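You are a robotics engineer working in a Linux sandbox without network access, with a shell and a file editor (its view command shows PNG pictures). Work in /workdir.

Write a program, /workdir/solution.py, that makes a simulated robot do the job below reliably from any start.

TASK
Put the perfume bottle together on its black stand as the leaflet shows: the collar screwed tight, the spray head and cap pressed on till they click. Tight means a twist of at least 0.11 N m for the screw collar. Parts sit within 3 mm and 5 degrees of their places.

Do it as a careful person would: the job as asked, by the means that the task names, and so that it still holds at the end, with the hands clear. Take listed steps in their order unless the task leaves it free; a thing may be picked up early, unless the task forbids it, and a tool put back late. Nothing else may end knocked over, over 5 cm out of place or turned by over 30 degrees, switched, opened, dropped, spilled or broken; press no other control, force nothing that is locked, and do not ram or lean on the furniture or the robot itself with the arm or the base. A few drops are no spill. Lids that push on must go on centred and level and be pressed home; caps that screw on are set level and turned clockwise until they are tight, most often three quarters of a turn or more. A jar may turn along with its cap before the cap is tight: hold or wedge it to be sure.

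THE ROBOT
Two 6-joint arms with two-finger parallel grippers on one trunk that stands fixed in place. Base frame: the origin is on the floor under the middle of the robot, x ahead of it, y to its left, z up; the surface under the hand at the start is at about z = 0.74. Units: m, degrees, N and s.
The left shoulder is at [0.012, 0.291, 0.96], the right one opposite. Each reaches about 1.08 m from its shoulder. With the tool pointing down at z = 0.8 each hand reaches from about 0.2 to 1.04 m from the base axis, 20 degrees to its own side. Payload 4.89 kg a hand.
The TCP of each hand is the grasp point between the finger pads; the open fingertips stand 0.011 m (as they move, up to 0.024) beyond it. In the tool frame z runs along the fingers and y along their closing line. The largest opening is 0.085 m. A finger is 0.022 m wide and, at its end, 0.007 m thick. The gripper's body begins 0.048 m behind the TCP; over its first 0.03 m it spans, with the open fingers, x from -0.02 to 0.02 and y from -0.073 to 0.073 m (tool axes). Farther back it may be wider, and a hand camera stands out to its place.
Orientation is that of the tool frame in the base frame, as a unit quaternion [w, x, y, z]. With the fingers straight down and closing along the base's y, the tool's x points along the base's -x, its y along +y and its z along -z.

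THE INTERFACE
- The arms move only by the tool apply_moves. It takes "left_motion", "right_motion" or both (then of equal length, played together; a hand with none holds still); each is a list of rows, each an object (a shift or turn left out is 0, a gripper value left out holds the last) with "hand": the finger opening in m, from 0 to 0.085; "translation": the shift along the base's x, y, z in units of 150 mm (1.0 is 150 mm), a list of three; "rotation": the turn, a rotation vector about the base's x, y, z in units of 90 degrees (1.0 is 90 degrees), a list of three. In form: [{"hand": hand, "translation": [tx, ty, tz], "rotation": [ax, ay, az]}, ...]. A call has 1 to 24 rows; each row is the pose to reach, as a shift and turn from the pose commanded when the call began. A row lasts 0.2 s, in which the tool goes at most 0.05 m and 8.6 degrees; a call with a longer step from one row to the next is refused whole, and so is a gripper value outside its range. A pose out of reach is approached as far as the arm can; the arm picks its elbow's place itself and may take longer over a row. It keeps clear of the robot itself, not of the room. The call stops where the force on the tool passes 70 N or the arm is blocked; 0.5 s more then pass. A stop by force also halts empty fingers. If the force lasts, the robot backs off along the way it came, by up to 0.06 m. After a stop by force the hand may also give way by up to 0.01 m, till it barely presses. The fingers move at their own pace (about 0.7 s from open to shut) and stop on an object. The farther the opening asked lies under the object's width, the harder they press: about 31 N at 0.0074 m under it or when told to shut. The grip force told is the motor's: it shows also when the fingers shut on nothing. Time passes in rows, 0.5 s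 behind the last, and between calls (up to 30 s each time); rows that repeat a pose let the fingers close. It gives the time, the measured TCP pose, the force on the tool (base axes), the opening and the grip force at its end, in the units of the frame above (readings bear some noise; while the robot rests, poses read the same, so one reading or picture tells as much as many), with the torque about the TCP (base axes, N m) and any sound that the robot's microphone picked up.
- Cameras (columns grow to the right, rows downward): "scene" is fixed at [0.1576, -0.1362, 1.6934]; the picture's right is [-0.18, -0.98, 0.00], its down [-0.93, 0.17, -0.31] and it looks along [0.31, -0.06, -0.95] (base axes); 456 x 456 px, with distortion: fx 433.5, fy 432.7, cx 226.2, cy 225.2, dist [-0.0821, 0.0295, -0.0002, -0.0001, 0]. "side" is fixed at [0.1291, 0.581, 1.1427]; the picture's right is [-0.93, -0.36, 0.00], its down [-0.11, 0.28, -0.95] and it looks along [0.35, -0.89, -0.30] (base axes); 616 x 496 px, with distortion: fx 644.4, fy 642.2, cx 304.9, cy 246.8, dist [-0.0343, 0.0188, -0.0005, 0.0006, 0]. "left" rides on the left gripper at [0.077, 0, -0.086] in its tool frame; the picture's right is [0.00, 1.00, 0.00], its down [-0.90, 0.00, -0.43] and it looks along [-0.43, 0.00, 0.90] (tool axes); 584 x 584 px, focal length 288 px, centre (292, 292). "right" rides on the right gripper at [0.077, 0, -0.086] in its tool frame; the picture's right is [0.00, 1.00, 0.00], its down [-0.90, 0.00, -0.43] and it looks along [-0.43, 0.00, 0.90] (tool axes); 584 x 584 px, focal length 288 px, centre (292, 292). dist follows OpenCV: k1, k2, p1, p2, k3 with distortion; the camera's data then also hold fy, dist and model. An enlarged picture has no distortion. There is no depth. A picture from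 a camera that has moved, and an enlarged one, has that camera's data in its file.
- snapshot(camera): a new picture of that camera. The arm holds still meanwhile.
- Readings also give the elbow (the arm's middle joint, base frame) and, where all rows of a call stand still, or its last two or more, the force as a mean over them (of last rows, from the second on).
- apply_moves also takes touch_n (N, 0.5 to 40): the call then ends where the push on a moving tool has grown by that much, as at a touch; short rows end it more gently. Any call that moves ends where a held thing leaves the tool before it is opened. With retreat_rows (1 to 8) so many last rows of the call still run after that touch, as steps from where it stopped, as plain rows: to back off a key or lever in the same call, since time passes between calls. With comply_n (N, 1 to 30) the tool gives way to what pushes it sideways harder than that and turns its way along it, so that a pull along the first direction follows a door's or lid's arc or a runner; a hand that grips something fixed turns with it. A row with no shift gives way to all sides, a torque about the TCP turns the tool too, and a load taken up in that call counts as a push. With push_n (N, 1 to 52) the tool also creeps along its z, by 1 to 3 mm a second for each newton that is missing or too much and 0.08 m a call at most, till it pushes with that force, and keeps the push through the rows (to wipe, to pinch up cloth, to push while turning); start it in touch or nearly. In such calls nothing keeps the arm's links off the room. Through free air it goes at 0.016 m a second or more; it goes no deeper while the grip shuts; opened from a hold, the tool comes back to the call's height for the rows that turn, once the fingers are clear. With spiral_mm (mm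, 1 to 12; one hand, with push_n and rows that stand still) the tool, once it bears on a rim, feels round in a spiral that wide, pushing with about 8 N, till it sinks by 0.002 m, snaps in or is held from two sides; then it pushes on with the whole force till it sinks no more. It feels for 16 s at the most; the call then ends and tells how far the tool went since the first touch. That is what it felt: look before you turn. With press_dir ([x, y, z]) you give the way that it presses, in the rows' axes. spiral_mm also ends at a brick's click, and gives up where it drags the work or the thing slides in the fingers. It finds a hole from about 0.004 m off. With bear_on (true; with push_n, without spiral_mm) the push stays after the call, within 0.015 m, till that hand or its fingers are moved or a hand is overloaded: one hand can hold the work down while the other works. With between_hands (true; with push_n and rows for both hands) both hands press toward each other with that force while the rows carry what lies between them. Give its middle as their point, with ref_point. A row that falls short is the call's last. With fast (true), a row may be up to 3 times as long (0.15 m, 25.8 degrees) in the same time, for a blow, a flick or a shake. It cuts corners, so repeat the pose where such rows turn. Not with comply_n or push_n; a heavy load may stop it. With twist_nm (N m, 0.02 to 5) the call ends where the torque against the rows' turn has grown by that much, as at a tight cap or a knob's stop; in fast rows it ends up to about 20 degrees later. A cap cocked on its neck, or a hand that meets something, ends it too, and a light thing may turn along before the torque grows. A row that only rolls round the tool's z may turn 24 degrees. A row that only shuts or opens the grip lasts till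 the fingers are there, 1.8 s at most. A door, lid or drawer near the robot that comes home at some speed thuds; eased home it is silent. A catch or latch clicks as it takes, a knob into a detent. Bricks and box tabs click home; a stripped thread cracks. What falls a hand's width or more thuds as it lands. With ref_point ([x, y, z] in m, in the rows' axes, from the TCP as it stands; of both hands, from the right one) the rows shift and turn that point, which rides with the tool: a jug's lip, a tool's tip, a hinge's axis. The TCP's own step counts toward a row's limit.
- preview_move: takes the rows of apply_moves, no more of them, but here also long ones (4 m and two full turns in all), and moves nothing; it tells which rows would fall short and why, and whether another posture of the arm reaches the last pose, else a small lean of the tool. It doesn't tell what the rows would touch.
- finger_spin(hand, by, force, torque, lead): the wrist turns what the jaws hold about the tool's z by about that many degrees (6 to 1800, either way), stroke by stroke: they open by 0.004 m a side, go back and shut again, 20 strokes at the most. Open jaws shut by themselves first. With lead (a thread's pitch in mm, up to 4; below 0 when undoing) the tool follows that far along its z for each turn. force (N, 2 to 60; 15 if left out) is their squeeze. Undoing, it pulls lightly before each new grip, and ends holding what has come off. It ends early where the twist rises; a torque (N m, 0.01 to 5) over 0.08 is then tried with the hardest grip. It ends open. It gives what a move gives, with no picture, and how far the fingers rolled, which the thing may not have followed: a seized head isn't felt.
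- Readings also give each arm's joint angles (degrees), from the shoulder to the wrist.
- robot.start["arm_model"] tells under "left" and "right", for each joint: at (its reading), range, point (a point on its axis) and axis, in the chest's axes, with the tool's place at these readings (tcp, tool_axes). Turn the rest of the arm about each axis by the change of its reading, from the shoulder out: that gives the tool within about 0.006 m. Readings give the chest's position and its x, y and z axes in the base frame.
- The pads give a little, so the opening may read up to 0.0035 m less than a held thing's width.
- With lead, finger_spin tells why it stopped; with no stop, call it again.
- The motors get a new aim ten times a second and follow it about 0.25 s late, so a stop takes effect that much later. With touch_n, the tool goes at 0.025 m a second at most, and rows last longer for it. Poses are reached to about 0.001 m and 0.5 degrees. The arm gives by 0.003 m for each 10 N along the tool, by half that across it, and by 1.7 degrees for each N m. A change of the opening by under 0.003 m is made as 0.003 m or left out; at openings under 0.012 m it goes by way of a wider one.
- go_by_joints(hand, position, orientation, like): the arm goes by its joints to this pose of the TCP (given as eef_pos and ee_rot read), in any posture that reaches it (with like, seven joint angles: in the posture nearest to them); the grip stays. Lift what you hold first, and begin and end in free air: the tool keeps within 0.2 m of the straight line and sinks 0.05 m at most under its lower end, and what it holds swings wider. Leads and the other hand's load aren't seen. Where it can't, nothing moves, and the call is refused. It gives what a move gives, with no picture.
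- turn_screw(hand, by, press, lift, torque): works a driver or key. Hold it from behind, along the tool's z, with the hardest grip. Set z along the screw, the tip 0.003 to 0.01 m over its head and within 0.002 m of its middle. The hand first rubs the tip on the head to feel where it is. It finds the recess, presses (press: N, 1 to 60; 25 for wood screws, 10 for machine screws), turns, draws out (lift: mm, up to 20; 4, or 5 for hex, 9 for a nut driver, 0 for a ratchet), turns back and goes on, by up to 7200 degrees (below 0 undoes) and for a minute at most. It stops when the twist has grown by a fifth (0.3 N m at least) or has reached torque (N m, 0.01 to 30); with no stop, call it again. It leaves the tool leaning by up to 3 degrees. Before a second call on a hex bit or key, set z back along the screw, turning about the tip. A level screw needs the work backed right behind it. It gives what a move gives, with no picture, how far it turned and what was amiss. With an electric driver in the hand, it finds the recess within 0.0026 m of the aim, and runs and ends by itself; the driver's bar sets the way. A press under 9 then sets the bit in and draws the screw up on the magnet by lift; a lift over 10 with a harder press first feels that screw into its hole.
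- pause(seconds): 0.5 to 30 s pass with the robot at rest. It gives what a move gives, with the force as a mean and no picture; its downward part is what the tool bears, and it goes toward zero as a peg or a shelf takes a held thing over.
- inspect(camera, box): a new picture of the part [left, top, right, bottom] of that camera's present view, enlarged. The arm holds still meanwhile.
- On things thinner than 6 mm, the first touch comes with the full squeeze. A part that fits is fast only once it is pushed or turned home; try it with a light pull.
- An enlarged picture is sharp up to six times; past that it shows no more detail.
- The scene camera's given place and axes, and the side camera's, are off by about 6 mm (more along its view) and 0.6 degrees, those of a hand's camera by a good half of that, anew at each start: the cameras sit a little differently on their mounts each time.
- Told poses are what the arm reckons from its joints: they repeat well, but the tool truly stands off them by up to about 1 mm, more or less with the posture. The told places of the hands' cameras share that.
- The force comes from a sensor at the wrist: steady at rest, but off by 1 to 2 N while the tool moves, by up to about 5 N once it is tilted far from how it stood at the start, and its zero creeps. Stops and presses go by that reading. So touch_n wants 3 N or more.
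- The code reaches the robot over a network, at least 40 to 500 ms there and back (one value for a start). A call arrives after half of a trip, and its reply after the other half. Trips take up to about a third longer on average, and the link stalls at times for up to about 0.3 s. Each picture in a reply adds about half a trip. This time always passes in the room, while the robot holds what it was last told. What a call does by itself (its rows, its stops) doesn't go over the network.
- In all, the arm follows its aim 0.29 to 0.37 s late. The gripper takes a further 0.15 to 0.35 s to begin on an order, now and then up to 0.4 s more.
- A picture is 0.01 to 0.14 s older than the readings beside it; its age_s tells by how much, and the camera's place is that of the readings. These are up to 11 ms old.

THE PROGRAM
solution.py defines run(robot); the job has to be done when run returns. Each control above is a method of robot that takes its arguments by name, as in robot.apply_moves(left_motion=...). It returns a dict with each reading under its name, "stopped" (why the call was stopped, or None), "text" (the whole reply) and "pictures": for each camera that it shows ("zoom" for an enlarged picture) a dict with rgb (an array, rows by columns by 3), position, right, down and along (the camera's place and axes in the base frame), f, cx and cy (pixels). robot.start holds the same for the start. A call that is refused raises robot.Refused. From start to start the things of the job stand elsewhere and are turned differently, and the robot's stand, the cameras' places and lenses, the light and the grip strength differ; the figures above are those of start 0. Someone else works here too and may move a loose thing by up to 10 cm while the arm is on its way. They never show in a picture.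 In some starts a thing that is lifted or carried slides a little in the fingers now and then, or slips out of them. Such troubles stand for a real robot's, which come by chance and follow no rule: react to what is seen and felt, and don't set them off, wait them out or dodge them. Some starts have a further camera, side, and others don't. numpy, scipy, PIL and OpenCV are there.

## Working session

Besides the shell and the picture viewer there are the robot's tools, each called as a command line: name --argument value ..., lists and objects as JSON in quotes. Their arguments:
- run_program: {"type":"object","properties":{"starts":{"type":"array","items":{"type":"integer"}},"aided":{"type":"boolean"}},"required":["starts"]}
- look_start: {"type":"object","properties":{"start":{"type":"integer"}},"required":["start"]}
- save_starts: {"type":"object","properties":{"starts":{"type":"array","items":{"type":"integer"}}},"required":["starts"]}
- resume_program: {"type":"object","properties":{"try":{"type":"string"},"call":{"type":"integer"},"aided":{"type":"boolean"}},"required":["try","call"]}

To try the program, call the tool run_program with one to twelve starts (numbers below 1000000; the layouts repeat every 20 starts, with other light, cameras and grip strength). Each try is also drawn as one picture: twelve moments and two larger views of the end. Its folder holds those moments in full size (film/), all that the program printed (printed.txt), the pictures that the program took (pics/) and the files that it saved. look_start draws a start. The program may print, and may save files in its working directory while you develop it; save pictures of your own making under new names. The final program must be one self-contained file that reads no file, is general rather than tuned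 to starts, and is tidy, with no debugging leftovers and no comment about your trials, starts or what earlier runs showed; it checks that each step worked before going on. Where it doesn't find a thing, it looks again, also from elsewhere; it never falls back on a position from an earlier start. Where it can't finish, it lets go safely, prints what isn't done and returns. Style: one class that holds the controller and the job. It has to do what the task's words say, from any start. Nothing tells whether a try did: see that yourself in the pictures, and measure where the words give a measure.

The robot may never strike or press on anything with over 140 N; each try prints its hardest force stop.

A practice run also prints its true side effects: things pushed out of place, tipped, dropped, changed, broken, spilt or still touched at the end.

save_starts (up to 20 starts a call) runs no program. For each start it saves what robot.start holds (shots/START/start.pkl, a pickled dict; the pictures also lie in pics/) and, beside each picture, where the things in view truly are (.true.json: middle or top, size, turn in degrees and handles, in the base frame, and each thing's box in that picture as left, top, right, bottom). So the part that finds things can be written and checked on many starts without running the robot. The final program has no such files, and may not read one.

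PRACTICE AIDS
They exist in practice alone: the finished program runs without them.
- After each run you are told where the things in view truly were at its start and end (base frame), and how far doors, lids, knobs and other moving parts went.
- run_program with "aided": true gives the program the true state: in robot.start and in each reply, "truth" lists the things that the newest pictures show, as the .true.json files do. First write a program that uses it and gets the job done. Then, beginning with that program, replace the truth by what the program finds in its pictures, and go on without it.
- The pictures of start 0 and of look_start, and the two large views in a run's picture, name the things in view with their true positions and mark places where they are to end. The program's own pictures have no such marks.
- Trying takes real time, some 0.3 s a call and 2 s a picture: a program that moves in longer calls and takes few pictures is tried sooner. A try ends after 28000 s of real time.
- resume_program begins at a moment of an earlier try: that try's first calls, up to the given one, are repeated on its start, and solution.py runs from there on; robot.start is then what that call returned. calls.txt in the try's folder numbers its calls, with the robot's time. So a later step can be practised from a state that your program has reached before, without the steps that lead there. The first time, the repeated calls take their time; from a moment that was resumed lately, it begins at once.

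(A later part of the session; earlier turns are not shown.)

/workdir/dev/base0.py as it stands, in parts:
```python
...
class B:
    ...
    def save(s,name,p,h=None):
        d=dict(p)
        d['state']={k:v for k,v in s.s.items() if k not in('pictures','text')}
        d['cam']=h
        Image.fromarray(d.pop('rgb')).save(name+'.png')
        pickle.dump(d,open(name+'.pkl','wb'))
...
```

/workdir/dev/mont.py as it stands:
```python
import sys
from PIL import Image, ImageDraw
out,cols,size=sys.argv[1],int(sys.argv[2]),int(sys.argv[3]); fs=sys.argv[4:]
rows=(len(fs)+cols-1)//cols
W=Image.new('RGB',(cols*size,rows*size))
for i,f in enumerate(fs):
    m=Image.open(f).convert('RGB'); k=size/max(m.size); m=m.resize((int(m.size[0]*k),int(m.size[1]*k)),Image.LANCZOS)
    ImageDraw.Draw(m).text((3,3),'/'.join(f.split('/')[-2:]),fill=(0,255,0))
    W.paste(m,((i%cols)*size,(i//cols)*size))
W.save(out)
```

run_program --starts '[0]' --aided true

```text
start 0: the program ran to its end; ended at 256 s after 178 calls; force stops 0; side effects: none; picture: runs/006_start0/film.png
truly, at the start (base frame, m): perfume stand middle [0.501, -0.118, 0.75], turned -111.0 degrees; glass flask middle [0.484, 0.107, 0.788], turned -98.0 degrees; lacquer sleeve middle [0.561, 0.096, 0.774], turned -98.0 degrees; square shoulder plate middle [0.509, -0.331, 0.756], turned -104.0 degrees; neck seal middle [0.471, 0.013, 0.752], turned -98.0 degrees; pump with its dip tube middle [0.548, 0.002, 0.801], turned -98.0 degrees; neck band middle [0.408, -0.401, 0.747], turned -104.0 degrees; screw collar middle [0.432, -0.299, 0.754], turned -104.0 degrees; spray head middle [0.419, -0.352, 0.75], turned -104.0 degrees; round perfume cap middle [0.488, -0.414, 0.764], turned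 -104.0 degrees; bottle tray middle [0.516, 0.057, 0.787], turned -98.0 degrees; perfume leaflet middle [0.723, -0.124, 0.873], turned -90.0 degrees; trim tray middle [0.461, -0.358, 0.747], turned -104.0 degrees
truly, at the end (base frame, m): perfume stand middle [0.501, -0.118, 0.75], turned -111.0 degrees; glass flask middle [0.484, 0.107, 0.788], turned -98.0 degrees; lacquer sleeve middle [0.561, 0.096, 0.774], turned -98.0 degrees; square shoulder plate middle [0.508, -0.331, 0.756], turned -104.0 degrees; neck seal middle [0.471, 0.013, 0.752], turned -98.0 degrees; pump with its dip tube middle [0.548, 0.002, 0.801], turned -98.0 degrees; neck band middle [0.408, -0.402, 0.747], turned -104.0 degrees; screw collar middle [0.432, -0.3, 0.754], turned -104.0 degrees; spray head middle [0.419, -0.353, 0.75], turned -104.0 degrees; round perfume cap middle [0.493, -0.385, 0.764], turned -104.0 degrees; trim tray middle [0.46, -0.358, 0.747], turned -104.0 degrees; bottle tray middle [0.516, 0.057, 0.787], turned -98.0 degrees; perfume leaflet middle [0.723, -0.124, 0.873], turned -90.0 degrees
1899, 0.763] [0.11 0.   0.  ] F [0.3, -0.2, 0.6] M [0.0, 0.02, 0.01] o 0.0365 0.0 stopped in row 10 (right hand): the force on the tool changed by as much as was asked; the commanded pose now lies on the row's line, as far along as the tool got ["right joints allow a turn about the tool's z of: [160.0, -190.0]", "stopped in row 10 (right hand): the force on the tool changed by as much as was asked; the commanded pose now lies on the row's line, as far along as the tool got"]
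   pause t 233.7 [0.4, -0.1899, 0.763] [0.23 0.   0.  ] F [-0.1, -0.1, 0.2] M [-0.01, 0.0, 0.02] o 0.0365 0.2 None []
touch 0.025 t 239.5 [0.4002, -0.19, 0.7637] [ 0.11 -0.11  0.  ] F [-0.4, 0.3, 0.6] M [-0.06, -0.08, 0.01] o 0.0253 0.0 stopped in row 9 (right hand): the force on the tool changed by as much as was asked; the commanded pose now lies on the row's line, as far along as the tool got ["right joints allow a turn about the tool's z of: [160.0, -190.0]", "stopped in row 9 (right hand): the force on the tool changed by as much as was asked; the commanded pose now lies on the row's line, as far along as the tool got"]
   pause t 240.5 [0.4002, -0.19, 0.7638] [ 0.23 -0.11  0.  ] F [-0.2, -0.1, 0.5] M [-0.02, -0.03, 0.0] o 0.0253 0.1 None []
touch 0.013 t 246.5 [0.4002, -0.1899, 0.7645] [ 0.11 -0.11  0.  ] F [0.1, -0.2, 0.7] M [0.0, -0.03, 0.03] o 0.0131 0.0 stopped in row 9 (right hand): the force on the tool changed by as much as was asked; the commanded pose now lies on the row's line, as far along as the tool got ["right joints allow a turn about the tool's z of: [160.0, -190.0]", "stopped in row 9 (right hand): the force on the tool changed by as much as was asked; the commanded pose now lies on the row's line, as far along as the tool got"]
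   pause t 247.5 [0.4001, -0.1899, 0.7645] [ 0.23 -0.11  0.  ] F [-0.1, -0.5, 0.3] M [0.03, -0.03, 0.02] o 0.0131 0.1 None []
touch 0 t 253.5 [0.4001, -0.19, 0.764] [0.34 0.11 0.  ] F [-0.3, -0.3, 0.9] M [0.03, -0.1, 0.01] o 0.0 23.0 stopped in row 9 (right hand): the force on the tool changed by as much as was asked; the commanded pose now lies on the row's line, as far along as the tool got ["right joints allow a turn about the tool's z of: [160.0, -190.0]", "stopped in row 9 (right hand): the force on the tool changed by as much as was asked; the commanded pose now lies on the row's line, as far along as the tool got"]
   pause t 254.6 [0.4001, -0.19, 0.764] [0.34 0.11 0.  ] F [-0.4, -0.3, 0.2] M [0.02, -0.08, 0.01] o 0.0 23.2 None []
```

```bash
cd /workdir/runs/006_start0; sed 's/\["[a-z]* joints allow.*//; s/stopped in row/STOP/; s/: the force on.*//' printed.txt | cut -c1-160; python3 /workdir/dev/mont.py /tmp/a.png 5 330 right_{plate,cap,band,head,collar}_?.png
cat > /tmp/a.py <<'EOF'
import pickle,glob,numpy as np
from scipy.spatial.transform import Rotation as Rot
for h in ('left','right'):
  L=[]
  for f in sorted(glob.glob(f'{h}_*.pkl')):
    d=pickle.load(open(f,'rb')); s=d['state']; q=s[h+'_ee_rot']; R=Rot.from_quat(q[1:]+q[:1]).as_matrix()
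    A=np.array([d['right'],d['down'],d['along']]).T
    L.append(np.r_[R.T@(d['position']-s[h+'_eef_pos'])*1000, Rot.from_matrix(R.T@A).as_euler('xyz',degrees=True)])
  L=np.array(L); print(h,L.mean(0).round(3),L.std(0).round(3))
print(d.keys(), s.keys())
EOF
python3 /tmp/a.py
```

```text
step 0.0002 t 79.1 [0.4609, -0.1179, 0.85] [  0.   -19.81   0.  ] F [0.0, -0.7, -0.9] M [0.09, -0.05, 0.04] o 0.0851 0.0 None 
step 0.0002 t 80.0 [0.4609, -0.1179, 0.8501] [  0.   -19.81   0.  ] F [0.0, -1.0, -0.9] M [0.12, -0.03, 0.05] o 0.0851 0.0 None 
step 0.0002 t 81.0 [0.4612, -0.1171, 0.8501] [  0.   -19.81   0.12] F [-0.1, -0.6, -0.3] M [0.06, -0.03, 0.04] o 0.0851 0.1 None 
step 0.0002 t 81.9 [0.4612, -0.1171, 0.85] [  0.   -19.81   0.  ] F [-0.3, -0.7, -0.5] M [0.09, -0.06, 0.04] o 0.0851 0.0 None 
step -0.0002 t 82.9 [0.4612, -0.1171, 0.8501] [  0.   -19.81   0.12] F [-0.2, -0.8, -0.6] M [0.1, -0.04, 0.05] o 0.0851 0.0 None 
step -0.0002 t 83.8 [0.4612, -0.1171, 0.85] [  0.   -19.81   0.12] F [0.1, -0.7, -0.6] M [0.08, -0.01, 0.04] o 0.0851 0.1 None 
step -0.0002 t 84.8 [0.4608, -0.1179, 0.8498] [  0.   -19.81   0.  ] F [0.0, -0.8, -0.1] M [0.09, 0.0, 0.03] o 0.0851 0.2 None 
step -0.0002 t 85.7 [0.4609, -0.1178, 0.85] [  0.   -19.81   0.  ] F [-0.5, -0.9, -0.2] M [0.11, -0.06, 0.04] o 0.0851 0.1 None 
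step 0.001 t 86.7 [0.4623, -0.1171, 0.8503] [  0.   -19.81   0.  ] F [-0.1, -0.8, -0.2] M [0.08, -0.02, 0.04] o 0.0851 0.1 None 
step 0.001 t 87.6 [0.4624, -0.116, 0.85] [  0.   -19.81   0.12] F [-0.4, -1.0, -0.1] M [0.11, -0.05, 0.05] o 0.0851 0.0 None 
step -0.001 t 88.6 [0.4622, -0.117, 0.8501] [  0.   -19.81   0.  ] F [0.5, -0.6, -0.3] M [0.06, 0.07, 0.03] o 0.0851 0.0 None 
step -0.001 t 89.5 [0.461, -0.118, 0.8501] [  0.   -19.81   0.  ] F [0.1, -0.6, -0.4] M [0.06, 0.01, 0.03] o 0.0851 0.1 None 
step 0 t 90.5 [0.461, -0.118, 0.8501] [  0.   -19.81   0.12] F [0.4, -0.3, -0.1] M [0.02, 0.06, 0.01] o 0.0851 0.0 None 
step 0 t 91.4 [0.461, -0.118, 0.8501] [  0.   -19.81   0.  ] F [0.4, -0.8, -0.3] M [0.09, 0.06, 0.04] o 0.0851 0.2 None 
zstep -0.002 t 92.4 [0.4609, -0.1178, 0.8478] [  0.   -19.81   0.  ] F [0.4, -0.3, -0.4] M [0.02, 0.04, 0.02] o 0.0851 0.1 None 
zstep -0.002 t 93.3 [0.461, -0.1179, 0.8462] [  0.   -19.81   0.  ] F [0.0, -0.9, -0.4] M [0.1, -0.01, 0.05] o 0.0851 0.2 None 
zstep -0.01 t 94.3 [0.4613, -0.118, 0.8362] [  0.   -19.92   0.12] F [0.2, -1.0, -0.3] M [0.11, 0.01, 0.05] o 0.0851 0.1 None 
zstep 0.01 t 95.2 [0.4609, -0.1178, 0.8458] [  0.   -19.81   0.  ] F [-0.1, 0.2, -0.1] M [-0.03, 0.0, -0.02] o 0.0851 0.0 None 
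zstep 0.002 t 96.2 [0.461, -0.1178, 0.8481] [  0.   -19.81   0.  ] F [0.5, -0.8, -0.2] M [0.09, 0.06, 0.03] o 0.0851 0.0 None 
zstep 0.002 t 97.2 [0.461, -0.118, 0.8502] [  0.   -19.81   0.  ] F [0.0, -0.1, -0.4] M [0.0, -0.02, -0.01] o 0.0851 0.0 None 
zstep -0.014 t 98.1 [0.4608, -0.118, 0.8362] [  0.   -19.92   0.12] F [0.0, -0.7, -0.1] M [0.07, -0.01, 0.06] o 0.0851 0.1 None 
zstep 0.014 t 99.0 [0.4607, -0.118, 0.8501] [  0.   -19.81   0.  ] F [-0.4, -1.0, -0.3] M [0.11, -0.05, 0.05] o 0.0851 0.0 None 
pause t 101.6 [0.4608, -0.1181, 0.8502] [  0.   -19.81   0.  ] F [-0.8, -0.5, -0.5] M [0.05, -0.12, 0.01] o 0.0851 0.0 None []
touch 0.085 t 209.0 [0.4004, -0.1893, 0.7509] [ 0.11 -0.34  0.23] F [0.0, 1.5, 0.7] M [-0.02, -0.02, 0.02] o 0.0851 0.0 STOP 21 (right hand)
   pause t 210.0 [0.4003, -0.1893, 0.751] [ 0.11 -0.34  0.23] F [-0.3, 1.4, 0.6] M [0.0, -0.04, 0.01] o 0.0851 0.1 None []
touch 0.066 t 217.3 [0.3995, -0.1899, 0.7574] [ 0.11  0.11 -0.23] F [-0.4, -0.4, 1.1] M [0.04, -0.04, 0.01] o 0.0663 0.0 STOP 16 (right hand)
   pause t 218.4 [0.3995, -0.1899, 0.7575] [ 0.23  0.11 -0.23] F [-0.3, -0.1, 0.7] M [-0.01, -0.04, 0.01] o 0.0663 0.5 None []
touch 0.05 t 225.3 [0.4003, -0.1896, 0.761] [-0.34  0.23 -0.34] F [0.0, -0.5, 1.4] M [0.01, -0.02, 0.0] o 0.0503 0.0 STOP 13 (right hand)
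   pause t 226.4 [0.4003, -0.1895, 0.761] [-0.34  0.23 -0.34] F [-0.3, -0.4, 0.8] M [0.01, -0.07, 0.0] o 0.0503 0.1 None []
touch 0.036 t 232.6 [0.4, -0.1899, 0.763] [0.11 0.   0.  ] F [0.3, -0.2, 0.6] M [0.0, 0.02, 0.01] o 0.0365 0.0 STOP 10 (right hand)
   pause t 233.7 [0.4, -0.1899, 0.763] [0.23 0.   0.  ] F [-0.1, -0.1, 0.2] M [-0.01, 0.0, 0.02] o 0.0365 0.2 None []
touch 0.025 t 239.5 [0.4002, -0.19, 0.7637] [ 0.11 -0.11  0.  ] F [-0.4, 0.3, 0.6] M [-0.06, -0.08, 0.01] o 0.0253 0.0 STOP 9 (right hand)
   pause t 240.5 [0.4002, -0.19, 0.7638] [ 0.23 -0.11  0.  ] F [-0.2, -0.1, 0.5] M [-0.02, -0.03, 0.0] o 0.0253 0.1 None []
touch 0.013 t 246.5 [0.4002, -0.1899, 0.7645] [ 0.11 -0.11  0.  ] F [0.1, -0.2, 0.7] M [0.0, -0.03, 0.03] o 0.0131 0.0 STOP 9 (right hand)
   pause t 247.5 [0.4001, -0.1899, 0.7645] [ 0.23 -0.11  0.  ] F [-0.1, -0.5, 0.3] M [0.03, -0.03, 0.02] o 0.0131 0.1 None []
touch 0 t 253.5 [0.4001, -0.19, 0.764] [0.34 0.11 0.  ] F [-0.3, -0.3, 0.9] M [0.03, -0.1, 0.01] o 0.0 23.0 STOP 9 (right hand)
   pause t 254.6 [0.4001, -0.19, 0.764] [0.34 0.11 0.  ] F [-0.4, -0.3, 0.2] M [0.02, -0.08, 0.01] o 0.0 23.2 None []
left [ 7.5423e+01 -5.9800e-01 -8.5471e+01 -2.5520e+01 -2.3000e-02  9.0045e+01] [0.148 0.227 0.126 0.065 0.078 0.048]
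right [ 7.6817e+01  8.6300e-01 -8.5544e+01 -2.5545e+01 -9.0000e-03  9.0033e+01] [0.167 0.23  0.18  0.062 0.078 0.039]
dict_keys(['position', 'right', 'down', 'along', 'f', 'cx', 'cy', 'age_s', 'state', 'cam']) dict_keys(['stopped', 't', 'left_eef_pos', 'left_ee_rot', 'left_force', 'left_moment', 'left_opening', 'left_gripper_force', 'left_joint angles', 'left_elbow', 'right_eef_pos', 'right_ee_rot', 'right_force', 'right_moment', 'right_opening', 'right_gripper_force', 'right_joint angles', 'right_elbow', "right joints allow a turn about the tool's z of", 'chest position', 'chest axes', 'truth'])
```

View /tmp/a.png

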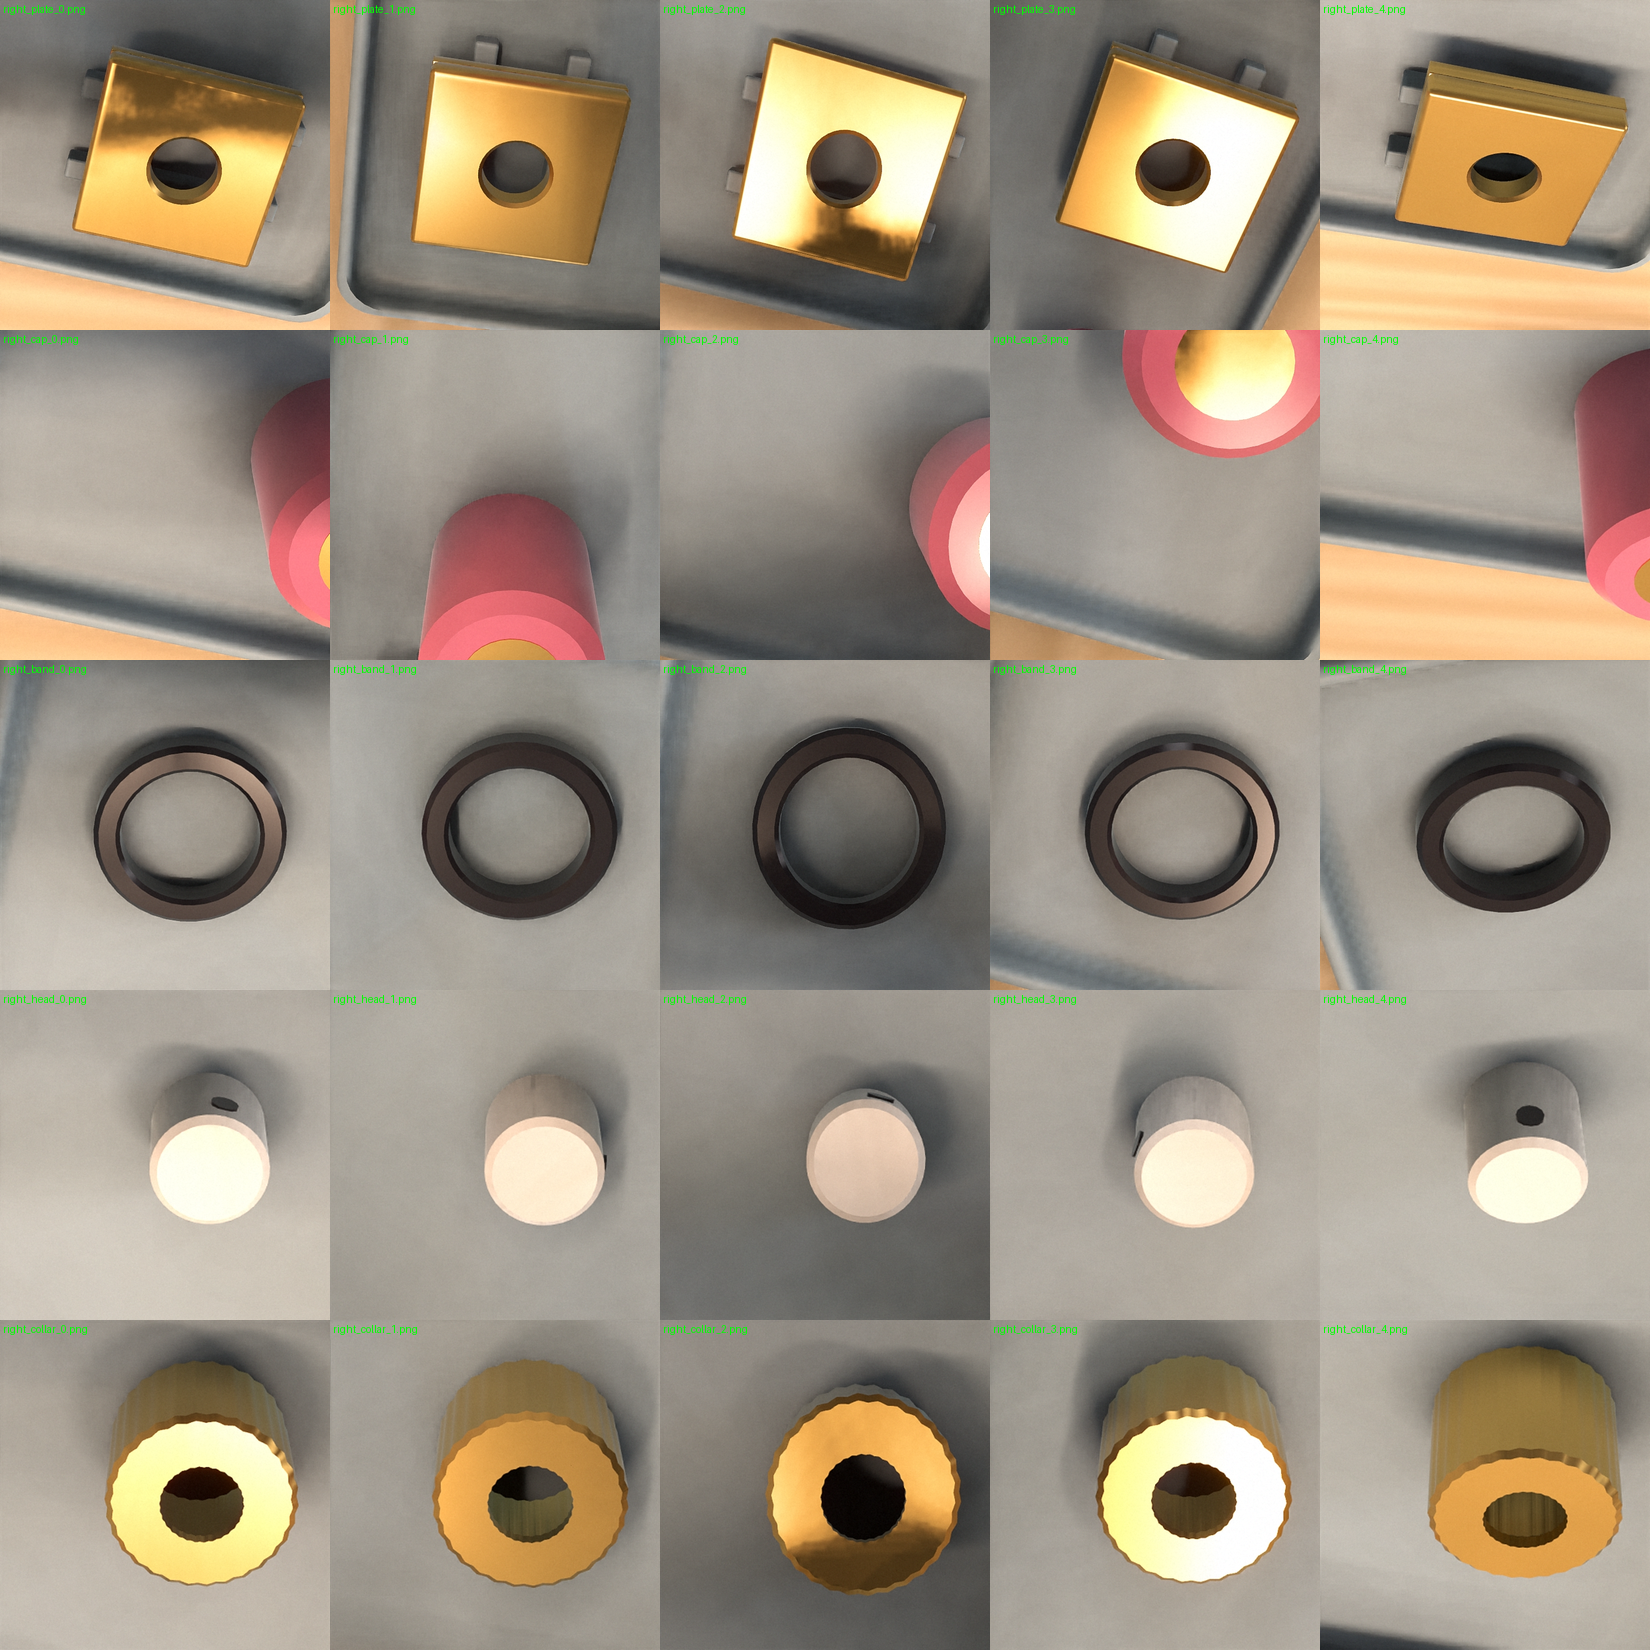

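```bash
cd /workdir/runs/006_start0; cat > /tmp/a.py <<'EOF'
import pickle,glob,numpy as np
from scipy.spatial.transform import Rotation as Rot
D=sorted([(pickle.load(open(f,'rb')),f) for f in glob.glob('*.pkl')],key=lambda x:x[0]['state']['t'])
last={}
for d,f in D:
    for t in d['state'].get('truth',[]):
        if t['name'] in last and last[t['name']][0]!=t['centre']: print(d['state']['t'],f,t['name'],last[t['name']],t['centre'])
        last[t['name']]=(t['centre'],d['state']['t'],f)
for h in ('left','right'):
  A=[];B=[]
  for d,f in D:
    if d['cam']!=h: continue
    s=d['state']; q=s[h+'_ee_rot']; R=Rot.from_quat(q[1:]+q[:1]).as_matrix()
    A.append(np.c_[R,np.eye(3)]); B.append((d['position']-s[h+'_eef_pos'])*1000)
  A=np.vstack(A);B=np.hstack(B); x=np.linalg.lstsq(A,B,rcond=None)[0]; print(x.round(2),(A@x-B).reshape(-1,3).std(0))
EOF
python3 /tmp/a.py; head -12 calls.txt | cut -c1-200
```

```text
122.9 right_cap_0.pkl round perfume cap ([0.488, -0.414, 0.764], 121.0, 'right_plate_4.pkl') [0.493, -0.384, 0.764]
212.3 fingers_66.pkl square shoulder plate ([0.509, -0.331, 0.756], 202.9, 'fingers_85.pkl') [0.508, -0.331, 0.756]
212.3 fingers_66.pkl neck band ([0.408, -0.401, 0.747], 202.9, 'fingers_85.pkl') [0.408, -0.402, 0.747]
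212.3 fingers_66.pkl screw collar ([0.432, -0.299, 0.754], 202.9, 'fingers_85.pkl') [0.432, -0.3, 0.754]
212.3 fingers_66.pkl spray head ([0.419, -0.352, 0.75], 202.9, 'fingers_85.pkl') [0.419, -0.353, 0.75]
212.3 fingers_66.pkl round perfume cap ([0.493, -0.384, 0.764], 202.9, 'fingers_85.pkl') [0.493, -0.385, 0.764]
212.3 fingers_66.pkl trim tray ([0.461, -0.358, 0.747], 202.9, 'fingers_85.pkl') [0.46, -0.358, 0.747]
[ 7.544e+01 -5.800e-01 -8.566e+01  5.000e-02 -3.000e-02 -1.900e-01] [0.17564236 0.20056593 0.12478726]
[ 7.684e+01  8.600e-01 -8.496e+01 -4.000e-02  1.000e-02  5.900e-01] [0.18145088 0.19600961 0.17691013]
1 1.8 s apply_moves
2 1.8 s inspect
3 5.2 s apply_moves
4 5.3 s inspect
5 8.7 s apply_moves
6 8.7 s inspect
7 12.1 s apply_moves
8 12.2 s inspect
9 15.5 s apply_moves
10 15.6 s inspect
11 17.4 s apply_moves
12 17.5 s inspect
```

```bash
cd /workdir/dev
cat > vis0.py <<'EOF'
import numpy as np, cv2, pickle, functools
from scipy.spatial.transform import Rotation
from PIL import Image
MM=0.001
def frame(position=(0,0,0), turn=(0,0,0)):
    T=np.eye(4); T[:3,:3]=Rotation.from_rotvec(turn,degrees=True).as_matrix(); T[:3,3]=position; return T
inv=np.linalg.inv
def carry(T,P): return P@T[:3,:3].T+T[:3,3]
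def load(f):
    d=pickle.load(open(f+'.pkl','rb')); d['rgb']=np.array(Image.open(f+'.png')); return mkview(d)
def mkview(d):
    v=dict(d); T=np.eye(4); T[:3,:3]=Rotation.from_matrix(np.array([d['right'],d['down'],d['along']]).T).as_matrix(); T[:3,3]=d['position']
    v['told']=T; v['pose']=T; v['img']=cv2.GaussianBlur(d['rgb'].astype(np.float32),(0,0),0.8); return v
def project(v,P,C=None):
    q=carry(inv(v['pose'] if C is None else C),P); return v['f']*q[:,:2]/q[:,2:]+[v['cx'],v['cy']]
def inside(solids,P,margin=0.08):
    out=np.zeros(P.shape[:-1],bool)
    for kind,prof in solids:
        prof=np.array(prof); r=np.hypot(P[...,0],P[...,1]) if kind=='round' else np.abs(P[...,:2]).max(-1)
        m=np.zeros((int(prof[:,1].max()*10)+6,int(prof[:,0].max()*10)+4),np.uint8); cv2.fillPoly(m,[np.round(prof*10+[0,2]).astype(np.int32)],1); m=cv2.erode(m,np.ones((3,3)))
        out|=m[np.clip(P[...,2]*10+2.5,0,m.shape[0]-1).astype(int),np.clip(r*10+.5,0,m.shape[1]-1).astype(int)]>0
    return out
def outline(solids,eye):
    "mm, part frame. returns pts, tangents, ids(solid,vertex,kind), radial dirs"
    P,D,I,U=[],[],[],[]
    for si,(kind,prof) in enumerate(solids):
        for vi,(r,z) in enumerate(prof):
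            if r<=0: continue
            if kind=='round':
                a=np.linspace(0,2*np.pi,int(24+3*r),endpoint=False); u=np.c_[np.cos(a),np.sin(a),0*a]; t=np.c_[-np.sin(a),np.cos(a),0*a]
            else:
                s=np.linspace(-.9,.9,int(6+r*.8)); q=np.concatenate([(1+1j*s)*1j**k for k in range(4)]); w=np.repeat([1j**(k+1) for k in range(4)],len(s))
                u=np.c_[q.real,q.imag,0*q.real]; t=np.c_[w.real,w.imag,0*w.real]
            P.append(u*r+[0,0,z]); D.append(t); U.append(u); I+=[(si,vi,0)]*len(u)
            r2,z2=prof[(vi+1)%len(prof)]
            if abs(r2-r)<0.45 and abs(z2-z)>3.5:
                zs=np.linspace(z,z2,int(4+abs(z2-z)*.5))[1:-1]
                if kind=='round':
                    d=np.hypot(*eye[:2])
                    if d<=r*1.5: continue
                    a=np.arctan2(eye[1],eye[0])+np.array([1,-1])*np.arccos(r/d); us=np.c_[np.cos(a),np.sin(a),0*a]
                else: us=np.array([[1,1,0],[1,-1,0],[-1,1,0],[-1,-1,0.]])
                for u in us:
                    P.append(u*r+zs[:,None]*[0,0,1]); D.append(np.tile([0,0,1.],(len(zs),1))); U.append(np.tile(u,(len(zs),1))); I+=[(si,vi,1)]*len(zs)
    P,D,I,U=np.vstack(P),np.vstack(D),np.array(I),np.vstack(U)
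    ray=eye-P; ray/=np.linalg.norm(ray,axis=1)[:,None]
    ok=~inside(solids,P[:,None]+ray[:,None]*np.geomspace(.3,110,50)[:,None]).any(1)
    return P[ok],D[ok],I[ok],U[ok]
def edges(v,uv,n,W,thr=1.3):
    s=np.arange(-W-2,W+2.01,0.5); t=np.c_[-n[:,1],n[:,0]]
    prof=0
    for k in (-2,-1,0,1,2):
        q=(uv[:,None]+k*t[:,None]+s[None,:,None]*n[:,None]).astype(np.float32)
        prof=prof+cv2.remap(v['img'],q[...,0],q[...,1],cv2.INTER_LINEAR,borderMode=cv2.BORDER_REPLICATE)/5
    g=np.linalg.norm(prof[:,2:]-prof[:,:-2],axis=2); s=s[1:-1]
    c=g[:,1:-1]; pk=(c>g[:,:-2])&(c>=g[:,2:])&(c>thr)
    off=s[1:-1]+0.25*(g[:,:-2]-g[:,2:])/np.minimum(g[:,:-2]-2*c+g[:,2:],-1e-6)
    val=pk*c/(c+4)*np.exp(-np.minimum((off/W)**2,50))
    j=val.argmax(1); i=np.arange(len(j)); 
    return off[i,j]*pk[i,j], pk[i,j]*c[i,j]/(c[i,j]+4)
def field(v,k):
    im=cv2.resize(v['rgb'],None,fx=1/k,fy=1/k,interpolation=cv2.INTER_AREA).astype(np.float32)
    gx=cv2.Sobel(im,-1,1,0)/8; gy=cv2.Sobel(im,-1,0,1)/8
    a,b,c=(gx*gx).sum(2),(gy*gy).sum(2),(gx*gy).sum(2); e=a+b
    return np.dstack([a-b,2*c])/(e+cv2.GaussianBlur(e,(0,0),2)*.5+6)[...,None]
def normals(v,T,P,D,C=None):
    uv=project(v,carry(T,P*MM),C); t=project(v,carry(T,(P+D*.1)*MM),C)-uv; t/=np.linalg.norm(t,axis=1)[:,None]+1e-12
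    return uv,np.c_[t[:,1],-t[:,0]]
def shift(v,solids,T,reach=90,k=2):
    P,D,I,U=outline(solids,carry(inv(T),v['pose'][:3,3])/MM); uv,n=normals(v,T,P,D)
    F=field(v,k); R=reach//k; pad=R+300; F=np.pad(F,((pad,pad),(pad,pad),(0,0))); S=0
    for (x,y),m in zip(np.round((uv+.5)/k-.5).astype(int)+pad,n):
        S=S+F[y-R:y+R+1,x-R:x+R+1]@np.float32([m[0]**2-m[1]**2,2*m[0]*m[1]])
    y,x=np.unravel_index(S.argmax(),S.shape); return np.array([x-R,y-R])*k,S.max()/len(P)
def draw(v,solids,T,k=1):
    P,D,I,U=outline(solids,carry(inv(T),v['pose'][:3,3])/MM); uv,n=normals(v,T,P,D); o,w=edges(v,uv,n,1.5)
    im=cv2.resize(v['rgb'],None,fx=k,fy=k,interpolation=cv2.INTER_CUBIC)
    for p,a,b in zip(uv,o,w): cv2.circle(im,tuple(np.round(((p+.5)*k-.5)*8).astype(int)),8,(0,255,0) if b>0 and abs(a)<1 else (0,80,255),-1,cv2.LINE_AA,3)
    return im
EOF
cat > geo.py <<'EOF'
from vis0 import *
import sys
G={
'stand':[('square',[(0,1),(33,1),(33,19),(32,20),(18.6,20),(17.4,18.8),(17.4,8),(0,8)])],
'flask':[('square',[(0,0),(17,0),(17,72),(0,72)]),('round',[(5.5,72),(8,72),(8,89),(6.3,89),(5.5,88)])],
'sleeve':[('square',[(17.5,0),(21.5,0),(21.5,59),(20.5,60),(18.5,60),(17.5,59)])],
'seal':[('round',[(3.3,0),(5.2,0),(5.2,6),(8,6),(8,11),(4.1,11),(3.3,10.2)])],
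'tube':[('round',[(0,84),(8,84),(8,86),(5,86),(5,94),(1.9,94),(1.9,101.7),(1.6,102),(0,102)])],
'plate':[('square',[(22,0),(25,0),(25,4),(22,4)]),('square',[(12,4),(25,4),(25,10.2),(24.2,11),(12,11)]),('round',[(8.7,5),(8.7,10),(9.7,11),(20,11),(20,5)])],
'collar':[('round',[(8.7,0),(12.3,0),(12.3,18.2),(11.5,19),(5.5,19),(5.5,17),(8.7,17)])],
'head':[('round',[(0,0),(6.5,0),(6.5,12.2),(5.7,13),(0,13)])],
'cap':[('round',[(0,0),(17,0),(17,37),(14,39.6),(9,39.6),(9,40),(0,40)])],
'band':[('round',[(13,1),(18,0),(18,6),(17,7),(14,7),(13,6)])],
}
X={'stand':(.501,-.118,.74,-111),'flask':(.484,.107,.744,-98),'sleeve':(.561,.096,.744,-98),'plate':(.509,-.331,.751,-104),'seal':(.471,.013,.747,0),'tube':(.548,.002,.75,0),'band':(.408,-.401,.744,0),'collar':(.432,-.299,.744,0),'head':(.419,-.352,.744,0),'cap':(.493,-.384,.744,0)}
G={k:[(a,np.array(b,float)) for a,b in v] for k,v in G.items()}
ims=[]
for h,parts in (('left',['seal','stand','sleeve','tube','flask']),('right',['band','head','collar','plate','stand','cap'])):
    V={p:[load(f'../runs/006_start0/{h}_{p}_{i}') for i in range(5)] for p in parts}
    x=np.zeros(6+4*len(parts))
    def cam(x): return frame(x[:3]*MM,x[3:6])
    def PT(x,j,p): d=x[6+4*j:10+4*j]; return frame(np.array(X[p][:3])+d[:3]*MM,(0,0,X[p][3]+d[3]))
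    prior=np.r_[[1/4]*3,[1/.5]*3,np.tile([1/5,1/5,1/.3,1/3],len(parts))]
    for it,W in enumerate([0,0,4,3,3,2,2,1.5,1.5]):
        A=[np.diag(prior)];B=[-prior*x]; rep=[]
        for j,p in enumerate(parts):
            for v in V[p]:
                v['pose']=v['told']@cam(x); T=PT(x,j,p)
                P,D,I,U=outline(G[p],carry(inv(T),v['pose'][:3,3])/MM); uv,n=normals(v,T,P,D)
                if W==0:
                    s,sc=shift(v,G[p],T,90 if it==0 else 16); o=n@s; w=np.ones(len(o))*(0.01 if p in('flask','cap') and it==0 else 1)
                else:
                    o,w=edges(v,uv,n,W); w=w/(1+(o/(W/2))**2)**2
                J=np.zeros((len(o),len(x)))
                for k in list(range(6))+list(range(6+4*j,10+4*j)):
                    y=x.copy(); y[k]+=.01; J[:,k]=((project(v,carry(PT(y,j,p),P*MM),v['told']@cam(y))-uv)*n).sum(1)/.01
                scale=v['f']*MM/np.linalg.norm(v['pose'][:3,3]-carry(T,P.mean(0)*MM))
                w=np.sqrt(w/w.sum()*4)/scale/0.1
                A.append(J*w[:,None]);B.append(o*w)
                rep.append(np.linalg.lstsq(n*w[:,None],o*w,rcond=None)[0]/scale)
        x+=np.linalg.lstsq(np.vstack(A),np.hstack(B),rcond=None)[0]
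    print(h,x[:6].round(2)); print(x[6:].reshape(-1,4).round(2)); print(np.round(rep,2).reshape(len(parts),-1))
    pickle.dump(x[:6],open(f'/workdir/dev/cal0_{h}.pkl','wb'))
    for j,p in enumerate(parts):
        T=PT(x,j,p); ims.append(draw(V[p][0 if p!='cap' else 3],G[p],T))
        for v in V[p]: v['T']=T
    pickle.dump({p:[(v['pose'],v['T']) for v in V[p]] for p in parts},open(f'/tmp/poses_{h}.pkl','wb'))
ims.append(ims[-1]*0)
Image.fromarray(np.vstack([np.hstack(ims[i:i+3]) for i in (0,3,6)])).save('/tmp/a.png')
EOF
time python3 geo.py
```

```text
left [-0.26 -0.89 -3.96 -0.01  0.08 -0.42]
[[-0.08 -0.5   0.09 -0.  ]
 [-0.08  0.02 -0.27  0.21]
 [ 0.91 -0.56  0.14  0.23]
 [ 0.28 -0.25  0.25  0.  ]
 [ 0.27 -0.39 -0.09 -0.06]]
[[-0.03 -0.01  0.    0.02 -0.    0.01  0.    0.01  0.03 -0.01]
 [-0.02  0.01  0.    0.    0.02 -0.    0.02 -0.01  0.01  0.01]
 [-0.02  0.02 -0.   -0.01 -0.05 -0.01  0.   -0.03  0.01  0.01]
 [ 0.   -0.    0.    0.    0.   -0.01 -0.01 -0.    0.   -0.  ]
 [-0.02 -0.02  0.02 -0.01  0.01  0.05  0.01 -0.    0.01 -0.01]]
right [-4.27  0.17 -2.56 -0.26 -0.34  0.14]
[[ 0.4  -0.5   0.32 -0.  ]
 [-0.14 -0.28  0.09 -0.  ]
 [ 0.36 -0.13  0.36 -0.  ]
 [ 0.03  0.1  -0.3   0.38]
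 [ 0.43 -0.19 -0.17 -0.04]
 [ 0.18 -0.47 -0.15  0.  ]]
[[ 0.    0.01  0.    0.01 -0.01 -0.    0.   -0.   -0.01  0.01]
 [ 0.01 -0.    0.   -0.   -0.   -0.   -0.01 -0.    0.01  0.  ]
 [ 0.01 -0.01  0.01 -0.01  0.    0.01 -0.   -0.    0.    0.02]
 [ 0.    0.01 -0.02 -0.01  0.   -0.01 -0.01 -0.    0.01 -0.  ]
 [ 0.04  0.01 -0.01  0.01 -0.01  0.    0.   -0.    0.    0.03]
 [ 0.   -0.02 -0.01 -0.02  0.01  0.01 -0.    0.01 -0.02 -0.01]]
real	0m6.148s
user	0m7.597s
sys	0m0.412s
```

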